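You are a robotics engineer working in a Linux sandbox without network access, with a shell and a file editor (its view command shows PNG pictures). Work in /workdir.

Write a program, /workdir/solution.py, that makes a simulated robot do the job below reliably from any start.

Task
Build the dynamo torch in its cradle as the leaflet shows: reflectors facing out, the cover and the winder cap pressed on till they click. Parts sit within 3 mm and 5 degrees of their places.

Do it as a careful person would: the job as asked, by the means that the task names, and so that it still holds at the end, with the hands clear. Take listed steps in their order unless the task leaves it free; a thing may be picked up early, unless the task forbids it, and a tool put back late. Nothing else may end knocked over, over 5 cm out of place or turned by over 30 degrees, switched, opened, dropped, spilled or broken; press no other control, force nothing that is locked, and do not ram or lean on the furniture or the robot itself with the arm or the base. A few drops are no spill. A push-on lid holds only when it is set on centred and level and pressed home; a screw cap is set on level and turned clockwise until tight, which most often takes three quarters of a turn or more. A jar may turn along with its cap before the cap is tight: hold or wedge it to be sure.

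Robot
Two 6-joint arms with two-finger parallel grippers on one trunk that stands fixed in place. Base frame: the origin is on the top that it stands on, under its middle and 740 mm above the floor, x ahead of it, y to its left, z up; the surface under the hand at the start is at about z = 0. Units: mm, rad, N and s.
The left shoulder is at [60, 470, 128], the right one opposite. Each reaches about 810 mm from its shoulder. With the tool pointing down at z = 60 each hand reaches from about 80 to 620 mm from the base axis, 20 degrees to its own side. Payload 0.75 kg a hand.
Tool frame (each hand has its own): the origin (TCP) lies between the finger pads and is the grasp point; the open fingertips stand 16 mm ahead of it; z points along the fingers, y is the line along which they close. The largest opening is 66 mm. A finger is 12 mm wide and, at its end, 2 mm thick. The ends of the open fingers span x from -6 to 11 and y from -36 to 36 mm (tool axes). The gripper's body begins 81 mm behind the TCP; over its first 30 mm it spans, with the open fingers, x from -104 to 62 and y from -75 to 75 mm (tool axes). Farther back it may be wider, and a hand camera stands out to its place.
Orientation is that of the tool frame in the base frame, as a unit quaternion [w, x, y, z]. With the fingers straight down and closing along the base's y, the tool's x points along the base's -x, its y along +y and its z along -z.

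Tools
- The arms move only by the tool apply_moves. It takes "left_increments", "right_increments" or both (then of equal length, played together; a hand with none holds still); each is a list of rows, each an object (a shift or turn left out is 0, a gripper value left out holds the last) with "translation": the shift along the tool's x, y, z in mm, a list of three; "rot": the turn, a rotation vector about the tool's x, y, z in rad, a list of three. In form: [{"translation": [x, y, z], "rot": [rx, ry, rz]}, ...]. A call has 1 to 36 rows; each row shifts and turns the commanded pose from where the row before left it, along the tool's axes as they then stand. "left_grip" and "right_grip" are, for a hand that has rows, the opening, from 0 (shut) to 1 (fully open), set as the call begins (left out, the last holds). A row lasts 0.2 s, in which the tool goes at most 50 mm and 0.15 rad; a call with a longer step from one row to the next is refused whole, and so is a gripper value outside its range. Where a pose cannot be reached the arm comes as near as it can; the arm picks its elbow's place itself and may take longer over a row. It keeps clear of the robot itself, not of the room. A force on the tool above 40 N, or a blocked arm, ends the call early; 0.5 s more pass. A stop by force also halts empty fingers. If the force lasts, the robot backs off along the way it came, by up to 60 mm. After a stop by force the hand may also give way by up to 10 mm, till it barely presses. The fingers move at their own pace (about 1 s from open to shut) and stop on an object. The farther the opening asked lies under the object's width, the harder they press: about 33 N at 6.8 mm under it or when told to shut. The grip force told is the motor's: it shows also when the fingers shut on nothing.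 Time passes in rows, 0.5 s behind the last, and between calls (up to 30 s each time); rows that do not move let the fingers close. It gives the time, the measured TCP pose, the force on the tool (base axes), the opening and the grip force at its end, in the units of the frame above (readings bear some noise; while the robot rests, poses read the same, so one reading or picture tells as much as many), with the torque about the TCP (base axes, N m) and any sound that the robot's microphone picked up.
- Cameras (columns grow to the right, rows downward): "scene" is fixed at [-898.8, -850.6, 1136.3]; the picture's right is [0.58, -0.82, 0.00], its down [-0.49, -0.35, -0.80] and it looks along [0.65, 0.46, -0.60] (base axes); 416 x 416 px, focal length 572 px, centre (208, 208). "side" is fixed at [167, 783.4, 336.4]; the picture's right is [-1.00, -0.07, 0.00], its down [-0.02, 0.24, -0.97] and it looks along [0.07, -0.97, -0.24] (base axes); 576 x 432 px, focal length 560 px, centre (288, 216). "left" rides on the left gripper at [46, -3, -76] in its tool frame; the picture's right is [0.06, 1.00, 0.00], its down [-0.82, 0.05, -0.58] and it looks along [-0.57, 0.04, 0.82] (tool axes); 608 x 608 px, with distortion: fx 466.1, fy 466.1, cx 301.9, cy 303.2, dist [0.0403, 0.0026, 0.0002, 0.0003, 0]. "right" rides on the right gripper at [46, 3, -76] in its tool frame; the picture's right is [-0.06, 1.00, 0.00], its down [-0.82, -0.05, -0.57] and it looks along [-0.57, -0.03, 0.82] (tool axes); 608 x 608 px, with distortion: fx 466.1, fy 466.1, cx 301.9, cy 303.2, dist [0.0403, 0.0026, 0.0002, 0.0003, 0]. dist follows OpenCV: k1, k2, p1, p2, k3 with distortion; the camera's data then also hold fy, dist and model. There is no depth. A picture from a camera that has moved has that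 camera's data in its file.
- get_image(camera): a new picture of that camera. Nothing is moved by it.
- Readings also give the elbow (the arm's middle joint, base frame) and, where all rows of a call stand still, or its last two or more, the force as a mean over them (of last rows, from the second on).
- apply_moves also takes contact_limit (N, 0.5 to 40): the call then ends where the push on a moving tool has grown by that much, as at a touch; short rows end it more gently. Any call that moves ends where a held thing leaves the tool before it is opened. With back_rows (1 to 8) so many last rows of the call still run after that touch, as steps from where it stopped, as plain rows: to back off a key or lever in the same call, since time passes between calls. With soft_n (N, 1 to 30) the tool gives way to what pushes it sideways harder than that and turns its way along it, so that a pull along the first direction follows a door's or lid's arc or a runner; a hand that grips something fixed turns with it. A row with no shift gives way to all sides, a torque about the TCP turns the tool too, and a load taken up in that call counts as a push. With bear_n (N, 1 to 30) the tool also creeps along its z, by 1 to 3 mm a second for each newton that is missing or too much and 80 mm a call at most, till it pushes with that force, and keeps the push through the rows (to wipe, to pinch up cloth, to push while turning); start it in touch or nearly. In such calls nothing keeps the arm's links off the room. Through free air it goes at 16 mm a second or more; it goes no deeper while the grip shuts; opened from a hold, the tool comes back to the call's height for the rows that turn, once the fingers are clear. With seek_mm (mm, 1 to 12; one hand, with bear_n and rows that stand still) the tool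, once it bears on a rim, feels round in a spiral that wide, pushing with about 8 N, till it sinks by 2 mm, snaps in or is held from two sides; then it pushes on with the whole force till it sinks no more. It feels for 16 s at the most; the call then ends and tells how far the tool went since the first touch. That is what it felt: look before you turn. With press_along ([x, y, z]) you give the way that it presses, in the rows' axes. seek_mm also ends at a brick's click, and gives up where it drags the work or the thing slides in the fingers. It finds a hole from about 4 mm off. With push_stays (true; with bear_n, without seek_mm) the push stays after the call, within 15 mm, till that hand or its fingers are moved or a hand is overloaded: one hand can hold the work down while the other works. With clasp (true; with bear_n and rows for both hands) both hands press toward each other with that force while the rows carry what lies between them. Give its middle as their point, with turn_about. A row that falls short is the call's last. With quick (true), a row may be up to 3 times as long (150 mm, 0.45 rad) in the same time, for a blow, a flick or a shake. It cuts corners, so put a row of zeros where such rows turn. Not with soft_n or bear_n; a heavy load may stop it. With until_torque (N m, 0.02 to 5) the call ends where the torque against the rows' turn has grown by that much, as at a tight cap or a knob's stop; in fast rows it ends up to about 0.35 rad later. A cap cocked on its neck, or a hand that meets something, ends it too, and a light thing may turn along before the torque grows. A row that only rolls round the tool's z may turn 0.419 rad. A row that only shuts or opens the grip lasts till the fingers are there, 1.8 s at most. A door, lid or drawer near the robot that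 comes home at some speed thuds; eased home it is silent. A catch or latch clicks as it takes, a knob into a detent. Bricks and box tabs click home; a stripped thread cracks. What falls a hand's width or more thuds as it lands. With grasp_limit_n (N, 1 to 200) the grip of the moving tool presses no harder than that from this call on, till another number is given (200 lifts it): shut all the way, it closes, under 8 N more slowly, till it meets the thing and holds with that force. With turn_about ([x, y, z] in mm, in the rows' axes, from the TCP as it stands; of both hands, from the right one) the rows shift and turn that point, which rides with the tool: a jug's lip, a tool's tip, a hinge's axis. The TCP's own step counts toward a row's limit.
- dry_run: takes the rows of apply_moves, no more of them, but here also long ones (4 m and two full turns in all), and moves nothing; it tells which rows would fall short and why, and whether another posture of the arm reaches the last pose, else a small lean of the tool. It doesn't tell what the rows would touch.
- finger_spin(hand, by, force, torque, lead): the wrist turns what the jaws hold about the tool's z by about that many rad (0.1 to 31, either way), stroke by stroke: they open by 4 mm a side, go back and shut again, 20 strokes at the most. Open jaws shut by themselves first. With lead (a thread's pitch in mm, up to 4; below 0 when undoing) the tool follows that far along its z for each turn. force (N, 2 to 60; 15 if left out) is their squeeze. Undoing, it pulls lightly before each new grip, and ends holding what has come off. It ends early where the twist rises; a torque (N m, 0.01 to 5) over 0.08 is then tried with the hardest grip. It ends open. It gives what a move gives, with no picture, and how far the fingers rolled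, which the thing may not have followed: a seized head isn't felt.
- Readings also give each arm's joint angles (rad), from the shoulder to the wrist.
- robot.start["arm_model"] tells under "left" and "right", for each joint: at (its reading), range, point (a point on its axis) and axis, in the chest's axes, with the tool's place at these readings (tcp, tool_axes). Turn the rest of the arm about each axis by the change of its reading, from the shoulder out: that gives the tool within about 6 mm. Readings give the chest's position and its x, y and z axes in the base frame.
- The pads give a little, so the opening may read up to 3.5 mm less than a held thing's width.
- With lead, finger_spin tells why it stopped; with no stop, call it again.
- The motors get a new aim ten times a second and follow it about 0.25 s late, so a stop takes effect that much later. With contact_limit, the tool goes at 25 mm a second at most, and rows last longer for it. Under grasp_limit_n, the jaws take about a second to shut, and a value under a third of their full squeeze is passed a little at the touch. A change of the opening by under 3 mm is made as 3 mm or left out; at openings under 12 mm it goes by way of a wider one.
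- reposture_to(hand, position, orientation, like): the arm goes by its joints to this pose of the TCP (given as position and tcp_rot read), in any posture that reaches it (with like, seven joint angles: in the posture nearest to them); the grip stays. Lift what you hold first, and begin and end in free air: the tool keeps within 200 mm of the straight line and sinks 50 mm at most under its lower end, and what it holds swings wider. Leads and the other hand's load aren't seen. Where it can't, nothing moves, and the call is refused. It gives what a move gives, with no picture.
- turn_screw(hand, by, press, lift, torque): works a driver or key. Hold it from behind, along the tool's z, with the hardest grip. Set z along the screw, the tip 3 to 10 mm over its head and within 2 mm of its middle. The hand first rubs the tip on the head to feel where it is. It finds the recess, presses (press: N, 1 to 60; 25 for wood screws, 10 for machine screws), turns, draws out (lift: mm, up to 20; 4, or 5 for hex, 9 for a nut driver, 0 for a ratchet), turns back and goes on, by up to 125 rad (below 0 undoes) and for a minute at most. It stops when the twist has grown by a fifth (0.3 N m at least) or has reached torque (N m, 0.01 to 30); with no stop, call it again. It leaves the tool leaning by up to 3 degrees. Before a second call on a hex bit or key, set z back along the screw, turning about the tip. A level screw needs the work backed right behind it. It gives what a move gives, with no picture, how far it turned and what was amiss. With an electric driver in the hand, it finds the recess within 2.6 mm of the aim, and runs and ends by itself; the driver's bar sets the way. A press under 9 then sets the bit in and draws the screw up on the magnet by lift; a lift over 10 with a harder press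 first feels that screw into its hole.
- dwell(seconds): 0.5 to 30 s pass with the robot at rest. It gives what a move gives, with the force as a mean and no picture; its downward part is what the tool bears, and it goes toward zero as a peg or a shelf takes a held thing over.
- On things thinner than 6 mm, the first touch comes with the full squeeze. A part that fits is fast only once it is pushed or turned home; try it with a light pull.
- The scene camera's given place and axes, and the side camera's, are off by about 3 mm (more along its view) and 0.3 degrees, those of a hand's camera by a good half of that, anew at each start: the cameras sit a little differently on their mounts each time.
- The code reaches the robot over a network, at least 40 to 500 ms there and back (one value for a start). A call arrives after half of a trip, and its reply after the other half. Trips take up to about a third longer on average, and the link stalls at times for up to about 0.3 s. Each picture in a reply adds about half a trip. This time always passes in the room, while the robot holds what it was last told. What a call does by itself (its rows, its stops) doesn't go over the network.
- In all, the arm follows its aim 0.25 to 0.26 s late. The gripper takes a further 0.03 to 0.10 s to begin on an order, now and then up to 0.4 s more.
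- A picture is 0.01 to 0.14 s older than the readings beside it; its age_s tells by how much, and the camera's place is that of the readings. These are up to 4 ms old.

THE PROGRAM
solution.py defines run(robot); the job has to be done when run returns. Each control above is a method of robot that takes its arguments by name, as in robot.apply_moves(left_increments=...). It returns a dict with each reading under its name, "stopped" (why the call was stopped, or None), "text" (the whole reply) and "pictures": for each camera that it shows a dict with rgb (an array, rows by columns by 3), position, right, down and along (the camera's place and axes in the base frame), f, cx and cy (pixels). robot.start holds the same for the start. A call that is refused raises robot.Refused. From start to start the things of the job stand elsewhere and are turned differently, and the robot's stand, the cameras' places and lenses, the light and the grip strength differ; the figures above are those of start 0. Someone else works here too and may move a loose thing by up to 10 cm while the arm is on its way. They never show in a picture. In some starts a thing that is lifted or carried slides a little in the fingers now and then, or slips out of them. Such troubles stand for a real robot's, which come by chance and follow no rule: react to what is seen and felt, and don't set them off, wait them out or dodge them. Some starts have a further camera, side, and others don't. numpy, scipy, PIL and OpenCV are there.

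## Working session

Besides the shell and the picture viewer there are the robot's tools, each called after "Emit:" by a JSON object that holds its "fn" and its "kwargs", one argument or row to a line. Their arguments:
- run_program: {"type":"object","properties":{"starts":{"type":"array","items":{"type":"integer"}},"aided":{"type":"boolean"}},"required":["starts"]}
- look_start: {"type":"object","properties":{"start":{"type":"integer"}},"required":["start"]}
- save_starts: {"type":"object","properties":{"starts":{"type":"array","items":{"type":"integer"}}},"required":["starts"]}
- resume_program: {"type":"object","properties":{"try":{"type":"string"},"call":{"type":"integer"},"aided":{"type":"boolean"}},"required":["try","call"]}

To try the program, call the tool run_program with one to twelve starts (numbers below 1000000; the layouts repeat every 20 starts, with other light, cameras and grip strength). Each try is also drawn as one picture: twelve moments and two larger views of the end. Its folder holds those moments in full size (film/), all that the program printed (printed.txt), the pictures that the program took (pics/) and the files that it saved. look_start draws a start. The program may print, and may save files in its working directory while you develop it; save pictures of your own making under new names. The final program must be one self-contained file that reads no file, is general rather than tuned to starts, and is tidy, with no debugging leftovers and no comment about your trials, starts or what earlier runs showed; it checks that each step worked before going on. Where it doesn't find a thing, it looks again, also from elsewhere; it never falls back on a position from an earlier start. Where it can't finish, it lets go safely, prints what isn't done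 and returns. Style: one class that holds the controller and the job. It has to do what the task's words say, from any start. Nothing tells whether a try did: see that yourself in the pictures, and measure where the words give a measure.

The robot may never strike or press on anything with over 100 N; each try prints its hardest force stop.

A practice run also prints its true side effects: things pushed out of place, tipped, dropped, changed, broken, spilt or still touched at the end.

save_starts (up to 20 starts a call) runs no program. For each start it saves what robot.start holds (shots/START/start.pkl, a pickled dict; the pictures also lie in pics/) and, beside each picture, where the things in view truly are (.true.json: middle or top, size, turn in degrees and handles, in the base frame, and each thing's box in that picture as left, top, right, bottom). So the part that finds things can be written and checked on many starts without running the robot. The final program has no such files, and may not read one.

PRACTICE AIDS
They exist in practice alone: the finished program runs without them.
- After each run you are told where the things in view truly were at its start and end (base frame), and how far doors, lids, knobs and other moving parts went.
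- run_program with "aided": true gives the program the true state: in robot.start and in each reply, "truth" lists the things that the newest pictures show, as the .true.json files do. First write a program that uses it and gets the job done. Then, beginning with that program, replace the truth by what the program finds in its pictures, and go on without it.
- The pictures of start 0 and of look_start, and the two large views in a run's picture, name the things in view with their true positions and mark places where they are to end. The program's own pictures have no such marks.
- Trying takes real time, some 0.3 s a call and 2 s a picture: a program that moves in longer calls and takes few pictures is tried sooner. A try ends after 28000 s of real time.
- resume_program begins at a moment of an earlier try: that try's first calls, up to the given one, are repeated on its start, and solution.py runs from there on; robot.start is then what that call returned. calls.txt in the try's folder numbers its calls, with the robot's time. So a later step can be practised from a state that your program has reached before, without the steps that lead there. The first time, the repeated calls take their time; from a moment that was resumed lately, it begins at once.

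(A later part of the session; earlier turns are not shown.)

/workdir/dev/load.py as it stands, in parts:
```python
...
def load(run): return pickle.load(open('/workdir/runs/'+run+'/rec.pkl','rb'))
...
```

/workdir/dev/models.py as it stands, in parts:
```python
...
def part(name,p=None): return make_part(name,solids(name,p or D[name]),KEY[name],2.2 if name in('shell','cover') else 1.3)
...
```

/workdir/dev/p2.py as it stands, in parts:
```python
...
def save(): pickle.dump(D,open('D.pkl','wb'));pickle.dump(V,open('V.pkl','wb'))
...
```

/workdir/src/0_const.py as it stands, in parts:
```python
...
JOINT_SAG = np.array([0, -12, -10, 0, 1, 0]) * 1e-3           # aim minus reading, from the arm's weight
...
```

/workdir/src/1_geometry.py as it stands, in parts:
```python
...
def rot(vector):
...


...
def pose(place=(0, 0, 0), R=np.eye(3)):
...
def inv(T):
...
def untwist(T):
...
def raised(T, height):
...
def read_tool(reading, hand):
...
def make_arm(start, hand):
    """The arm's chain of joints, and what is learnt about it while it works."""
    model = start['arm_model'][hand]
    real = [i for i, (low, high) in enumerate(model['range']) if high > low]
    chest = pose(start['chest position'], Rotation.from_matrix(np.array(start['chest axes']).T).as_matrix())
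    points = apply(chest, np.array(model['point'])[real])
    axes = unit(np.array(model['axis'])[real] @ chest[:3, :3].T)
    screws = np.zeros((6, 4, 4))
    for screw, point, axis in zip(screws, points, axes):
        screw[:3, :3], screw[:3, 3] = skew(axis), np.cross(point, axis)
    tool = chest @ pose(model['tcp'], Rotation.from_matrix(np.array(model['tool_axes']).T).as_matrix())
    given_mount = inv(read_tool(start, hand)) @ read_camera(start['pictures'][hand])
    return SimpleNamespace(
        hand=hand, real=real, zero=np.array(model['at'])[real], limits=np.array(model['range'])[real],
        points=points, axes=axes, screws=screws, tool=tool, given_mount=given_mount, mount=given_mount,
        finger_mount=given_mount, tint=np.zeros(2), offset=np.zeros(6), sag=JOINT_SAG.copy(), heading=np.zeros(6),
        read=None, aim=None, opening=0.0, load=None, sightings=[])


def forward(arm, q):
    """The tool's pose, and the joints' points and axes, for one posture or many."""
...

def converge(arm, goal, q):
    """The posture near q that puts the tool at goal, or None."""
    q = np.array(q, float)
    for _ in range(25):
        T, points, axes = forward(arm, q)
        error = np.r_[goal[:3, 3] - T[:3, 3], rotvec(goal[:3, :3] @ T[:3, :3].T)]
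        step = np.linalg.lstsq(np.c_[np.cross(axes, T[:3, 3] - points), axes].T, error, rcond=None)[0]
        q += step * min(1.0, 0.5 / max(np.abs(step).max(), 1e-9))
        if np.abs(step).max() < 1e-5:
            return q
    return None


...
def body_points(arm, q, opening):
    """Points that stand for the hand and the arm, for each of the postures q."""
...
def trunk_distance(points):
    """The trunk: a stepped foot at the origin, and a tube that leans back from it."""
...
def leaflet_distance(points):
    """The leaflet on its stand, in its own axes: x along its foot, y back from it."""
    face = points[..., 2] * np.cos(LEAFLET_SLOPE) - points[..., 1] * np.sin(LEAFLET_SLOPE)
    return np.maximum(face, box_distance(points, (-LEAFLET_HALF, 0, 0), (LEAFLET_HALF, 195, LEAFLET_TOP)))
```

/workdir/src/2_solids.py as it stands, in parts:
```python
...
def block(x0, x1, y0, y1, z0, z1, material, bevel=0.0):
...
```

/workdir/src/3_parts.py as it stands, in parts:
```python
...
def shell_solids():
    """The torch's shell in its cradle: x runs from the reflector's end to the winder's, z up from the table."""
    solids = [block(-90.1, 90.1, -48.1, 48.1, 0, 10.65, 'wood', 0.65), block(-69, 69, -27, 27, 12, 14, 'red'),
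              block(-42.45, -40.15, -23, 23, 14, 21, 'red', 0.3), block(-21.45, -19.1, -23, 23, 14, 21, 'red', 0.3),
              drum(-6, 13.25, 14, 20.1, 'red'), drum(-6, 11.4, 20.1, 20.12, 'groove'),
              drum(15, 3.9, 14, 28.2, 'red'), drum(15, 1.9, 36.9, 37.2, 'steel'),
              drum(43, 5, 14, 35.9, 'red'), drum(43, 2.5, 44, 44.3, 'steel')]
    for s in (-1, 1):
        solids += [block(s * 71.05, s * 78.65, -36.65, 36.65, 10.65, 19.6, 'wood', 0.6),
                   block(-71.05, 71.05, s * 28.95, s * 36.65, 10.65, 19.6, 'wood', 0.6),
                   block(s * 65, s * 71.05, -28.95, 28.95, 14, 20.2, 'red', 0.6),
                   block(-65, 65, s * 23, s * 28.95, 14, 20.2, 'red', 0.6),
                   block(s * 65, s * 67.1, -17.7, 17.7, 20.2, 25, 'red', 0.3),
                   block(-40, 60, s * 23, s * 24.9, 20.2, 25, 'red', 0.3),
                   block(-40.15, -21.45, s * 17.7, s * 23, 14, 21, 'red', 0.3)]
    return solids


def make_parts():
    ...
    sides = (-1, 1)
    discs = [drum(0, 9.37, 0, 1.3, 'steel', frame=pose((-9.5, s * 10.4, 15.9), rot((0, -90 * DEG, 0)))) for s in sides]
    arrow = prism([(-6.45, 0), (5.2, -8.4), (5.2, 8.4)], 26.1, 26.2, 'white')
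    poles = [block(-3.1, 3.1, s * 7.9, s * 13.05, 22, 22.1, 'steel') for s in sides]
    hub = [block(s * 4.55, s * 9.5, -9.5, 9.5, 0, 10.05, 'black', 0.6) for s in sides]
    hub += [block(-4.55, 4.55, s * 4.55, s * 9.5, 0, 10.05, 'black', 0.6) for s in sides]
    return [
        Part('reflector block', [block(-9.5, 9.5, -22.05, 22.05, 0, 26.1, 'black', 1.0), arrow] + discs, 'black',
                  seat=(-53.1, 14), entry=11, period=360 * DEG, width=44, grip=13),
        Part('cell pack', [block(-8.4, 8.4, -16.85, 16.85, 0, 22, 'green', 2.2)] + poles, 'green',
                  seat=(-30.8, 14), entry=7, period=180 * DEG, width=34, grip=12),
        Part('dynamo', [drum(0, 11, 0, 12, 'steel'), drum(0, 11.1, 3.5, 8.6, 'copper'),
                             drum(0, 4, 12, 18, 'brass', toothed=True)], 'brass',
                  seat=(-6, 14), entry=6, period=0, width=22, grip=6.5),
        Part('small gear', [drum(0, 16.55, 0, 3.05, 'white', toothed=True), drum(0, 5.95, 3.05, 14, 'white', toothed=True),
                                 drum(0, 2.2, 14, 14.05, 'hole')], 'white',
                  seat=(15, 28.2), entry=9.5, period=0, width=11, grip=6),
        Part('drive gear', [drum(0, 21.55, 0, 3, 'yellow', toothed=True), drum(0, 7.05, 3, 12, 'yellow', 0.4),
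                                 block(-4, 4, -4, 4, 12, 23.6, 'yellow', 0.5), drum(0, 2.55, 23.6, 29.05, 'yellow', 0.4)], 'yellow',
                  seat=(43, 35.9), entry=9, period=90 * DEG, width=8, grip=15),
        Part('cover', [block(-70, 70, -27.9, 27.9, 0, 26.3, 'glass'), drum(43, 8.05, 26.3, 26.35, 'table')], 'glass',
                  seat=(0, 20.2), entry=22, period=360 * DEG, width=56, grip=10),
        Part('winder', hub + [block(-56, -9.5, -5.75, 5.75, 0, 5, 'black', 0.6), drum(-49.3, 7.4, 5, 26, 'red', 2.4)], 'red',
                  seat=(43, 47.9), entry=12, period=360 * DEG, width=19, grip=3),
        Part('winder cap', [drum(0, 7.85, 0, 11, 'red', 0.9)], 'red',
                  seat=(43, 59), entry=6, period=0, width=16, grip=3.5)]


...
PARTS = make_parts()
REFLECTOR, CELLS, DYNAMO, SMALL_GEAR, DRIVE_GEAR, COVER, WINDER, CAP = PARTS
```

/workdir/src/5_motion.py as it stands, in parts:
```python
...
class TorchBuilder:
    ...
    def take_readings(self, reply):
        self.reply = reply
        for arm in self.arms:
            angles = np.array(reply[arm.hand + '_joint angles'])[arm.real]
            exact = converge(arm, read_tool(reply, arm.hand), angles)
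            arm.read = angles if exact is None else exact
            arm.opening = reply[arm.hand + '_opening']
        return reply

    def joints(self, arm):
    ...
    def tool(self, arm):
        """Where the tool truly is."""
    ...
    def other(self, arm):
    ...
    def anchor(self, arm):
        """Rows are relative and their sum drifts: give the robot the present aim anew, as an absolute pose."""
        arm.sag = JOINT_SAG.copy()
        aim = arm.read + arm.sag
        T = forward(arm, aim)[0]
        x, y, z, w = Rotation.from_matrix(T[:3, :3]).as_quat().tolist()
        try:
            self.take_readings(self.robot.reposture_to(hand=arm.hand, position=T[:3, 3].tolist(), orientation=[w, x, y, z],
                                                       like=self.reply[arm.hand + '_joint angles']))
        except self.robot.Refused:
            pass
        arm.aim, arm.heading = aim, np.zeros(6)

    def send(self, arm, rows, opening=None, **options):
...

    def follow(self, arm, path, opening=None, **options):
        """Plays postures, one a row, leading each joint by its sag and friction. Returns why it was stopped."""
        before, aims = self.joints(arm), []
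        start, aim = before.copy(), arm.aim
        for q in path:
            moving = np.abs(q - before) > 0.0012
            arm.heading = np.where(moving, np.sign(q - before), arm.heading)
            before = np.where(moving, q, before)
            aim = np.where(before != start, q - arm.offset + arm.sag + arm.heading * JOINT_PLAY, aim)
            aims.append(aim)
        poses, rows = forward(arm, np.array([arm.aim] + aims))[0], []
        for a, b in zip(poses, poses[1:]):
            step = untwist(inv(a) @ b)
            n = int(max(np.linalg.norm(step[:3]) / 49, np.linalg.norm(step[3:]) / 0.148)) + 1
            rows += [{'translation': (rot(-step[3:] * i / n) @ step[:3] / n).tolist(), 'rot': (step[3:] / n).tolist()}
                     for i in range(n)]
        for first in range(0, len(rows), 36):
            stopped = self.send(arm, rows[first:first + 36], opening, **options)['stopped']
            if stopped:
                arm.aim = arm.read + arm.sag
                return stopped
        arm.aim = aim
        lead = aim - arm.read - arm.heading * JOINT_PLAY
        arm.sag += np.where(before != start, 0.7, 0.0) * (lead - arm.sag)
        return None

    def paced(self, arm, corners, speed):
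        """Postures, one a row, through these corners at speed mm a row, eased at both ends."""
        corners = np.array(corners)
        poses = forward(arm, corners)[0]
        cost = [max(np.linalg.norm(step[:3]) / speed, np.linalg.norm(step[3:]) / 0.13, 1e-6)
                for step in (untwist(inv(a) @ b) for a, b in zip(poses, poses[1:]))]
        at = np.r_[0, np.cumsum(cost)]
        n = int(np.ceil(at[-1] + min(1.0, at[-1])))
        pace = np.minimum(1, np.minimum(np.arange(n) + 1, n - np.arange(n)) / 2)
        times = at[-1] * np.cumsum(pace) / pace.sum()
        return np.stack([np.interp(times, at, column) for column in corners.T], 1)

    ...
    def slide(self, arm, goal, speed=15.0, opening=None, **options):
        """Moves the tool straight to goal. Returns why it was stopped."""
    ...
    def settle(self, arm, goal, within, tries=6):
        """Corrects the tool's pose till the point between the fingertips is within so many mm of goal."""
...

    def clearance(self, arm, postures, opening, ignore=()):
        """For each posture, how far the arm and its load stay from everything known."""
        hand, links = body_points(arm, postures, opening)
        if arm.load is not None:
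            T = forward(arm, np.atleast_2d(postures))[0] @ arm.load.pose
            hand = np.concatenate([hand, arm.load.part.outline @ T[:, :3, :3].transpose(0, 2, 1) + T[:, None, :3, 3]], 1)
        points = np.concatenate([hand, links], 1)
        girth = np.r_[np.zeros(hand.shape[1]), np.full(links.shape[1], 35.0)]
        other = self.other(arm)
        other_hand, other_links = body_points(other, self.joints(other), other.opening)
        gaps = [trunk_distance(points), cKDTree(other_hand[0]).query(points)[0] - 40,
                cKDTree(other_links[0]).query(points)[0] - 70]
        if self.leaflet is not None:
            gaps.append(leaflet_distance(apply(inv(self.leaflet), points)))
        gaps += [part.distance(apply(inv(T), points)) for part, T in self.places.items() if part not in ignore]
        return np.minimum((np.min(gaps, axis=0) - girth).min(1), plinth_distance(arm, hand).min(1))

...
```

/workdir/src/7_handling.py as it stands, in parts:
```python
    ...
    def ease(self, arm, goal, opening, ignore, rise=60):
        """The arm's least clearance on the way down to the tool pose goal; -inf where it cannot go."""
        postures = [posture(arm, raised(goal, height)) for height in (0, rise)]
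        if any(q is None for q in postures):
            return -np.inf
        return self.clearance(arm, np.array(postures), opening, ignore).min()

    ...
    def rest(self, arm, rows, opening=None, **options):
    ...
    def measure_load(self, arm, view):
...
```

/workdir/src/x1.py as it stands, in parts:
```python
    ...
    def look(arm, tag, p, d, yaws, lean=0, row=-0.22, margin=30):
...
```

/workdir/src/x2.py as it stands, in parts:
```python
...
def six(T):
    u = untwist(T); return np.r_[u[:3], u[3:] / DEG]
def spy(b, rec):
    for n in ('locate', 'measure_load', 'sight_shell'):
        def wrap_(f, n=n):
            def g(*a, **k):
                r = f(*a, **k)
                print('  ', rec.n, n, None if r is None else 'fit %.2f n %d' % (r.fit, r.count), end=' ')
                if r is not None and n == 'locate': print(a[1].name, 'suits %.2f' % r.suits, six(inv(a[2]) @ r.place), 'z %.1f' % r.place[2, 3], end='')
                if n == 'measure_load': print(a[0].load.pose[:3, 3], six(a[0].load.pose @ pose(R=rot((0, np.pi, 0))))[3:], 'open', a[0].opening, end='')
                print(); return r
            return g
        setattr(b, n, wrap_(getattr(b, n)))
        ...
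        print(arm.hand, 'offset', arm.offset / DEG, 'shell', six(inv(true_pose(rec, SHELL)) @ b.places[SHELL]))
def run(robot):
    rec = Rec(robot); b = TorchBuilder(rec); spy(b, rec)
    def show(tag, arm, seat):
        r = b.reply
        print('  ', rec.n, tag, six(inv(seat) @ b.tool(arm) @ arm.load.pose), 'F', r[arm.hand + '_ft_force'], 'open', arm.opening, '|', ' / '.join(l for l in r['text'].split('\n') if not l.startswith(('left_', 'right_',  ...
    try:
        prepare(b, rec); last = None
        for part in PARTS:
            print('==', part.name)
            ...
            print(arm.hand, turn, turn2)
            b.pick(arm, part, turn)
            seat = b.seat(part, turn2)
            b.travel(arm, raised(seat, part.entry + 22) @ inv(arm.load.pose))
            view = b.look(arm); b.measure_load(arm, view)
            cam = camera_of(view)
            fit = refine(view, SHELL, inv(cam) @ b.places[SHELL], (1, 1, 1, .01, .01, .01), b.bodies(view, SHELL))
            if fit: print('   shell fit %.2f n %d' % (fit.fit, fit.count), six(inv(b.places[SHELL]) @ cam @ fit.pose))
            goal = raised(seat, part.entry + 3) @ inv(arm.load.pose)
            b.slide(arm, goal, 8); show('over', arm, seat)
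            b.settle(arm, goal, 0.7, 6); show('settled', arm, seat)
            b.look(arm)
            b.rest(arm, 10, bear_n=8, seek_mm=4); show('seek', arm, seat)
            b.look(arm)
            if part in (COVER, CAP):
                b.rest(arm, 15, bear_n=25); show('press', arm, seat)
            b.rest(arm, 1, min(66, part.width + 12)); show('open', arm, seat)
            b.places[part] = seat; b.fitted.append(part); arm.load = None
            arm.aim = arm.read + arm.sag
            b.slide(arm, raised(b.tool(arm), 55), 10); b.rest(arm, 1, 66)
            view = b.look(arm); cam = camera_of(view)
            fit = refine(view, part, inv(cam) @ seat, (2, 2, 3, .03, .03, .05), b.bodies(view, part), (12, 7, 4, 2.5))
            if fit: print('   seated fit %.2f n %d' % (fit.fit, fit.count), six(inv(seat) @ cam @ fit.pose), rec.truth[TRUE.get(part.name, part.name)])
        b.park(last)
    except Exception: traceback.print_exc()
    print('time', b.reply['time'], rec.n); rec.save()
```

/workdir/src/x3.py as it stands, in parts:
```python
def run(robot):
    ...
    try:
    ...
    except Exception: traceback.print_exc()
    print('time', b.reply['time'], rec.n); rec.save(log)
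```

```bash
cd /workdir && python3 - <<'EOF'
p='/workdir/src/0_const.py';s=open(p).read()
a=s.index('JOINT_SAG');b=s.index('LEAFLET_HALF')
s=s[:a]+'''JOINT_STIFFNESS = np.array([43.0, 265, 227, 10, 37, 10])      # N m / rad
JOINT_LOAD = np.array([0, 10.0, 8.3, 0, 0, 0])                # N at the tool that would bend each joint as the arm's weight does
JOINT_PLAY = np.array([5, 4, 7.5, 2, 2, 4.5]) * 1e-3          # how far friction makes a joint trail its aim, in rad
JOINT_PLAY_RISE = np.array([0, 14, 0, 0, 0, 0]) * 1e-3        # and how much more for each metre of lever
'''+s[b:]
open(p,'w').write(s)
p='/workdir/src/1_geometry.py';s=open(p).read()
s=s.replace("sag=JOINT_SAG.copy(), heading=np.zeros(6),","trim=np.zeros(6),")
s=s.replace('''def converge(arm, goal, q):''','''def lead(arm, q, heading, push):
    """How far the joints' aims must be ahead of posture q, for joints that move this way and a push down in N."""
    T, points, axes = forward(arm, q)
    levers = np.cross(axes, T[:3, 3] - points)[:, 2] / 1000
    return levers * (JOINT_LOAD - push) / JOINT_STIFFNESS + heading * (JOINT_PLAY + JOINT_PLAY_RISE * np.abs(levers)) + arm.trim


def converge(arm, goal, q):''')
open(p,'w').write(s)
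p='/workdir/src/5_motion.py';s=open(p).read()
s=s.replace('''            exact = converge(arm, read_tool(reply, arm.hand), angles)
            arm.read = angles if exact is None else exact
''','''            T, points, axes = forward(arm, angles)
            rounding = np.array(reply[arm.hand + '_position']) - T[:3, 3]
            arm.read = angles + np.linalg.lstsq(np.cross(axes, T[:3, 3] - points).T, rounding, rcond=0.1)[0]
''')
s=s.replace('''        arm.sag = JOINT_SAG.copy()
        aim = arm.read + arm.sag
''','''        arm.trim = np.zeros(6)
        aim = arm.read + lead(arm, arm.read, 0, 0)
''').replace("arm.aim, arm.heading = aim, np.zeros(6)","arm.aim = aim")
a=s.index('    def follow(');b=s.index('    def paced(')
s=s[:a]+'''    def follow(self, arm, path, opening=None, push=None, **options):
        """Plays postures, one a row, leading each joint by its sag and friction. Returns why it was stopped.

        push: the force straight down, in N, where the tool may be in touch."""
        before, heading, aims = self.joints(arm), np.zeros(6), []
        for q in path:
            moving = np.abs(q - before) > 0.0012
            heading, before = np.where(moving, np.sign(q - before), heading), np.where(moving, q, before)
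            aims.append(q - arm.offset + lead(arm, q, heading, push or 0))
        poses, rows = forward(arm, np.array([arm.aim] + aims))[0], []
        for a, b in zip(poses, poses[1:]):
            step = untwist(inv(a) @ b)
            n = int(max(np.linalg.norm(step[:3]) / 49, np.linalg.norm(step[3:]) / 0.148)) + 1
            rows += [{'translation': (rot(-step[3:] * i / n) @ step[:3] / n).tolist(), 'rot': (step[3:] / n).tolist()}
                     for i in range(n)]
        for first in range(0, len(rows), 36):
            stopped = self.send(arm, rows[first:first + 36], opening, **options)['stopped']
            if stopped:
                arm.aim = arm.read + lead(arm, arm.read, 0, 0)
                return stopped
        arm.aim = aims[-1]
        if push is None:
            arm.trim += 0.6 * np.abs(heading) * np.clip(path[-1] - self.joints(arm), -0.012, 0.012)
        return None

'''+s[b:]
s=s.replace('''    def clearance(self, arm, postures, opening, ignore=()):
        """For each posture, how far the arm and its load stay from everything known."""''','''    def clearance(self, arm, postures, opening, ignore=()):
        """For each posture, how far the arm and its load stay from everything known, but the things to ignore."""''')
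s=s.replace('''        other_hand, other_links = body_points(other, self.joints(other), other.opening)
        gaps = [trunk_distance(points), cKDTree(other_hand[0]).query(points)[0] - 40,
                cKDTree(other_links[0]).query(points)[0] - 70]
''','''        gaps = [trunk_distance(points)]
        if 'other arm' not in ignore:
            other_hand, other_links = body_points(other, self.joints(other), other.opening)
            gaps += [cKDTree(other_hand[0]).query(points)[0] - 40, cKDTree(other_links[0]).query(points)[0] - 70]
''')
open(p,'w').write(s)
p='/workdir/src/7_handling.py';s=open(p).read()
s=s.replace("np.array(postures), opening, ignore).min()","np.array(postures), opening, ['other arm'] + ignore).min()")
open(p,'w').write(s)
p='/workdir/src/3_parts.py';s=open(p).read()
s=s.replace("block(-69, 69, -27, 27, 12, 14, 'red')","block(-69, 69, -27, 27, 12, 16, 'red')").replace(", 14, 21,",", 16, 21,").replace(", 14, 20.1,",", 16, 20.1,").replace(", 14, 28.2,",", 16, 28.2,").replace(", 14, 35.9,",", 16, 35.9,").replace(", 14, 20.2,",", 16, 20.2,")
s=s.replace("(-53.1, 14), entry=11","(-53.1, 16), entry=10").replace("(-30.8, 14), entry=7","(-30.8, 16), entry=6").replace("(-6, 14)","(-6, 16)").replace("(15, 28.2)","(15, 29)").replace("(43, 35.9)","(43, 36.5)").replace("(0, 20.2)","(0, 21)").replace("(43, 47.9)","(43, 48.5)").replace("(43, 59)","(43, 60)")
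open(p,'w').write(s)
EOF
python3 - <<'EOF'
s=open('/workdir/src/x2.py').read()
a=s.index('TRUE =');b=s.index('def run(')
open('/workdir/src/aid.py','w').write(s[a:b])
s=s[b:]
a=s.index("            goal = raised(seat, part.entry + 3)");b=s.index("            b.places[part] = seat; b.fitted")
s=s[:a]+'''            rng = np.random.default_rng(PARTS.index(part)); at = lambda h, d=(0, 0): seat @ pose((*d, h)) @ inv(arm.load.pose)
            rel = lambda: six(inv(seat) @ b.tool(arm) @ arm.load.pose)
            entry = part.entry
            if part is COVER:
                b.settle(arm, at(45), 1.0, 3); b.settle(arm, at(12), 1.0, 4); entry = 5
            for k in range(22):
                d = rng.uniform(-1.8, 1.8, 2) * (k < 12)
                b.slide(arm, at(entry + 3.5, d), 8); b.settle(arm, at(entry + 3, d), 0.8, 3); r0 = rel()
                b.slide(arm, at(entry - 3, d), 2, push=0); r1 = rel()
                print('   peck', k, d, r0, r1, 'IN' if r1[2] < entry - 1.7 else '', b.reply['stopped'] or '')
                log.append((part.name, d, r0, r1))
                if k >= 12 and r1[2] < entry - 1.7: break
                b.slide(arm, raised(b.tool(arm), entry + 4 - r1[2]), 3, push=0)
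                if k % 4 == 3: b.measure_load(arm, b.look(arm))
            here = rel()
            b.slide(arm, at(0, here[:2]), 2, push=0); show('down', arm, seat)
            for f in (3, 6, 10) + ((15, 20, 25, 30) if part in (COVER, CAP) else ()):
                b.follow(arm, [b.joints(arm)] * 2, push=f); show('push %d' % f, arm, seat)
            b.look(arm)
            b.follow(arm, [b.joints(arm)] * 2, push=0); show('relax', arm, seat)
            b.rest(arm, 1, min(66, part.width + 12)); show('open', arm, seat)
'''+s[b:]
s=s.replace("            arm.aim = arm.read + arm.sag\n","").replace("spy(b, rec)\n","spy(b, rec); log = []\n").replace("rec.save()","rec.save(log)").replace("('left_', 'right_', 'chest')","('left', 'right', 'chest', 'time')")
open('/workdir/src/x4.py','w').write(s)
EOF
python3 build.py rec aid x4 && python3 -c "import solution"
```

```text
(no output)
```

Emit:
{"fn": "run_program", "kwargs": {
  "starts": [1],
  "aided": true
}}

```text
start 1: the program ran to its end; ended at 973 s after 824 calls; force stops 0; side effects: none; picture: runs/009_start1/film.png
truly, at the start (base frame, mm): reflector block middle [82.0, 170.0, 13.0], turned -68.0 degrees; cell pack middle [208.0, 191.0, 11.0], turned -88.0 degrees; dynamo middle [369.0, 338.0, 9.0], turned -174.0 degrees; small gear middle [296.0, 204.0, 7.0], turned 115.0 degrees; drive gear middle [215.0, -138.0, 15.0], turned -3.0 degrees; torch winder middle [119.0, -107.0, 13.0], turned -139.0 degrees; torch cover middle [225.0, -244.0, 13.0], turned -168.0 degrees; winder cap middle [143.0, -51.0, 6.0], turned -34.0 degrees; leaflet middle [520.0, 37.0, 133.0], turned -92.0 degrees; torch shell middle [233.0, 38.0, 29.0], turned -91.0 degrees
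truly, at the end (base frame, mm): reflector block middle [235.0, 92.0, 29.0], turned -91.0 degrees; cell pack middle [235.0, 70.0, 27.0], turned -91.0 degrees; dynamo middle [234.0, 44.0, 25.0], turned -95.0 degrees; small gear middle [234.0, 23.0, 36.0], turned -112.0 degrees; drive gear middle [233.0, -5.0, 52.0], turned -92.0 degrees; torch winder middle [234.0, 19.0, 62.0], turned -92.0 degrees; torch cover middle [234.0, 39.0, 35.0], turned -91.0 degrees; winder cap middle [233.0, -5.0, 67.0], turned -92.0 degrees; parts bin middle [516.0, -506.0, 63.0], turned -1.0 degrees; insulating tape middle [531.0, 574.0, 10.0], turned -91.0 degrees
0.88 -0.2 ] [-0.9  -0.09  7.5   0.1  -0.1  -0.23] [-2.28 -0.57  4.37  0.01  0.19  0.04]  
   peck 7 [0.02 0.19] [-0.43 -0.28 10.11  0.13 -0.01  0.17] [-1.    0.04  3.87 -0.02  0.44 -0.16] IN 
   760 measure_load fit 0.91 n 21 [ 1.59 -0.15 18.83] [ 0.03 -0.01  0.  ] open 14.8
   peck 8 [1.78 1.05] [ 1.19  2.65  8.38  0.35  0.13 -0.06] [-0.55  1.71  7.13  0.1   0.87  0.06]  
   peck 9 [0.44 1.76] [ 0.69  1.99  8.08 -0.06 -0.1  -0.18] [-1.18  2.03  7.14 -0.06  0.41  0.23]  
   peck 10 [-1.02 -1.22] [-1.51 -0.8   9.37 -0.17  0.12  0.2 ] [-1.66 -0.95  3.25 -0.03 -0.02 -0.  ] IN 
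   peck 11 [ 0.41 -1.64] [ 0.27 -1.46  7.99  0.04 -0.11  0.05] [-1.89 -0.94  7.24  0.27  0.6   0.07]  
   779 measure_load fit 0.75 n 18 [ 1.3  -0.26 19.22] [ 0.04 -0.13  0.  ] open 14.8
   peck 12 [-0.  0.] [0.08 0.51 7.98 0.07 0.16 0.11] [-1.57  0.82  4.94  0.2   0.57 -0.21]  
   peck 13 [-0.  0.] [ 1.32 -0.55  7.42 -0.22 -0.46 -0.09] [-2.15  0.78  6.54  0.12  0.53 -0.11]  
   peck 14 [0. 0.] [-0.23 -0.04  8.79 -0.08 -0.04 -0.09] [-2.25  0.61  6.63  0.21  0.81 -0.09]  
   peck 15 [-0. -0.] [ 0.55  0.    9.09 -0.01 -0.01 -0.09] [-1.05  0.62  6.85  0.18  0.51 -0.09]  
   800 measure_load fit 0.87 n 20 [ 1.13 -0.17 19.4 ] [ 0.06 -0.47  0.  ] open 14.8
   peck 16 [-0. -0.] [-0.04 -0.14  8.98 -0.05  0.07  0.08] [-1.   -0.01  6.45  0.1   0.52 -0.02]  
   peck 17 [ 0. -0.] [-2.02  0.34  9.64  0.02  0.58 -0.08] [ 0.31 -0.21  3.38  0.01 -0.06  0.03] IN 
   809 down [-0.75  0.71  1.84  0.16  0.31 -0.02] F [1.3, 2.8, 4.4] open 14.8 | 
   810 push 3 [-0.41  0.51  1.85  0.12  0.22 -0.01] F [-0.4, 3.4, 3.0] open 14.8 | 
   811 push 6 [-0.17  0.32  1.76  0.13  0.11  0.03] F [-0.7, -1.2, 3.5] open 14.8 | 
   812 push 10 [-0.41  0.53  1.65  0.17  0.22  0.02] F [1.5, 5.0, 8.6] open 14.8 | 
   813 push 15 [-0.3   0.43  1.55  0.16  0.19  0.03] F [1.7, 5.7, 11.6] open 14.8 | 
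   814 push 20 [-0.18  0.2   1.35  0.09  0.16  0.01] F [1.4, 4.5, 16.1] open 14.8 | 
   815 push 25 [-0.49  0.2   0.35  0.09  0.17  0.02] F [-0.6, 1.6, 21.5] open 14.8 | heard: snap
   816 push 30 [-0.38  0.2   0.25  0.08  0.15  0.02] F [1.5, 5.1, 27.0] open 14.8 | 
   818 relax [-0.39  0.42  0.75  0.15  0.17  0.03] F [-1.2, -3.2, 0.6] open 14.8 | 
   819 open [0.07 0.21 0.76 0.09 0.01 0.03] F [-1.2, -4.6, -1.5] open 27.7 | 
   seated fit 0.89 n 40 [-1.15  1.    1.73  0.35  0.39 -0.  ] {'name': 'winder cap', 'centre': [233.0, -5.0, 67.0], 'size': [16.0, 16.0, 11.0], 'yaw': -92.0, 'tilt': 0, 'foot_top_z': [61.0, 72.0]}
time 973.3 824
```

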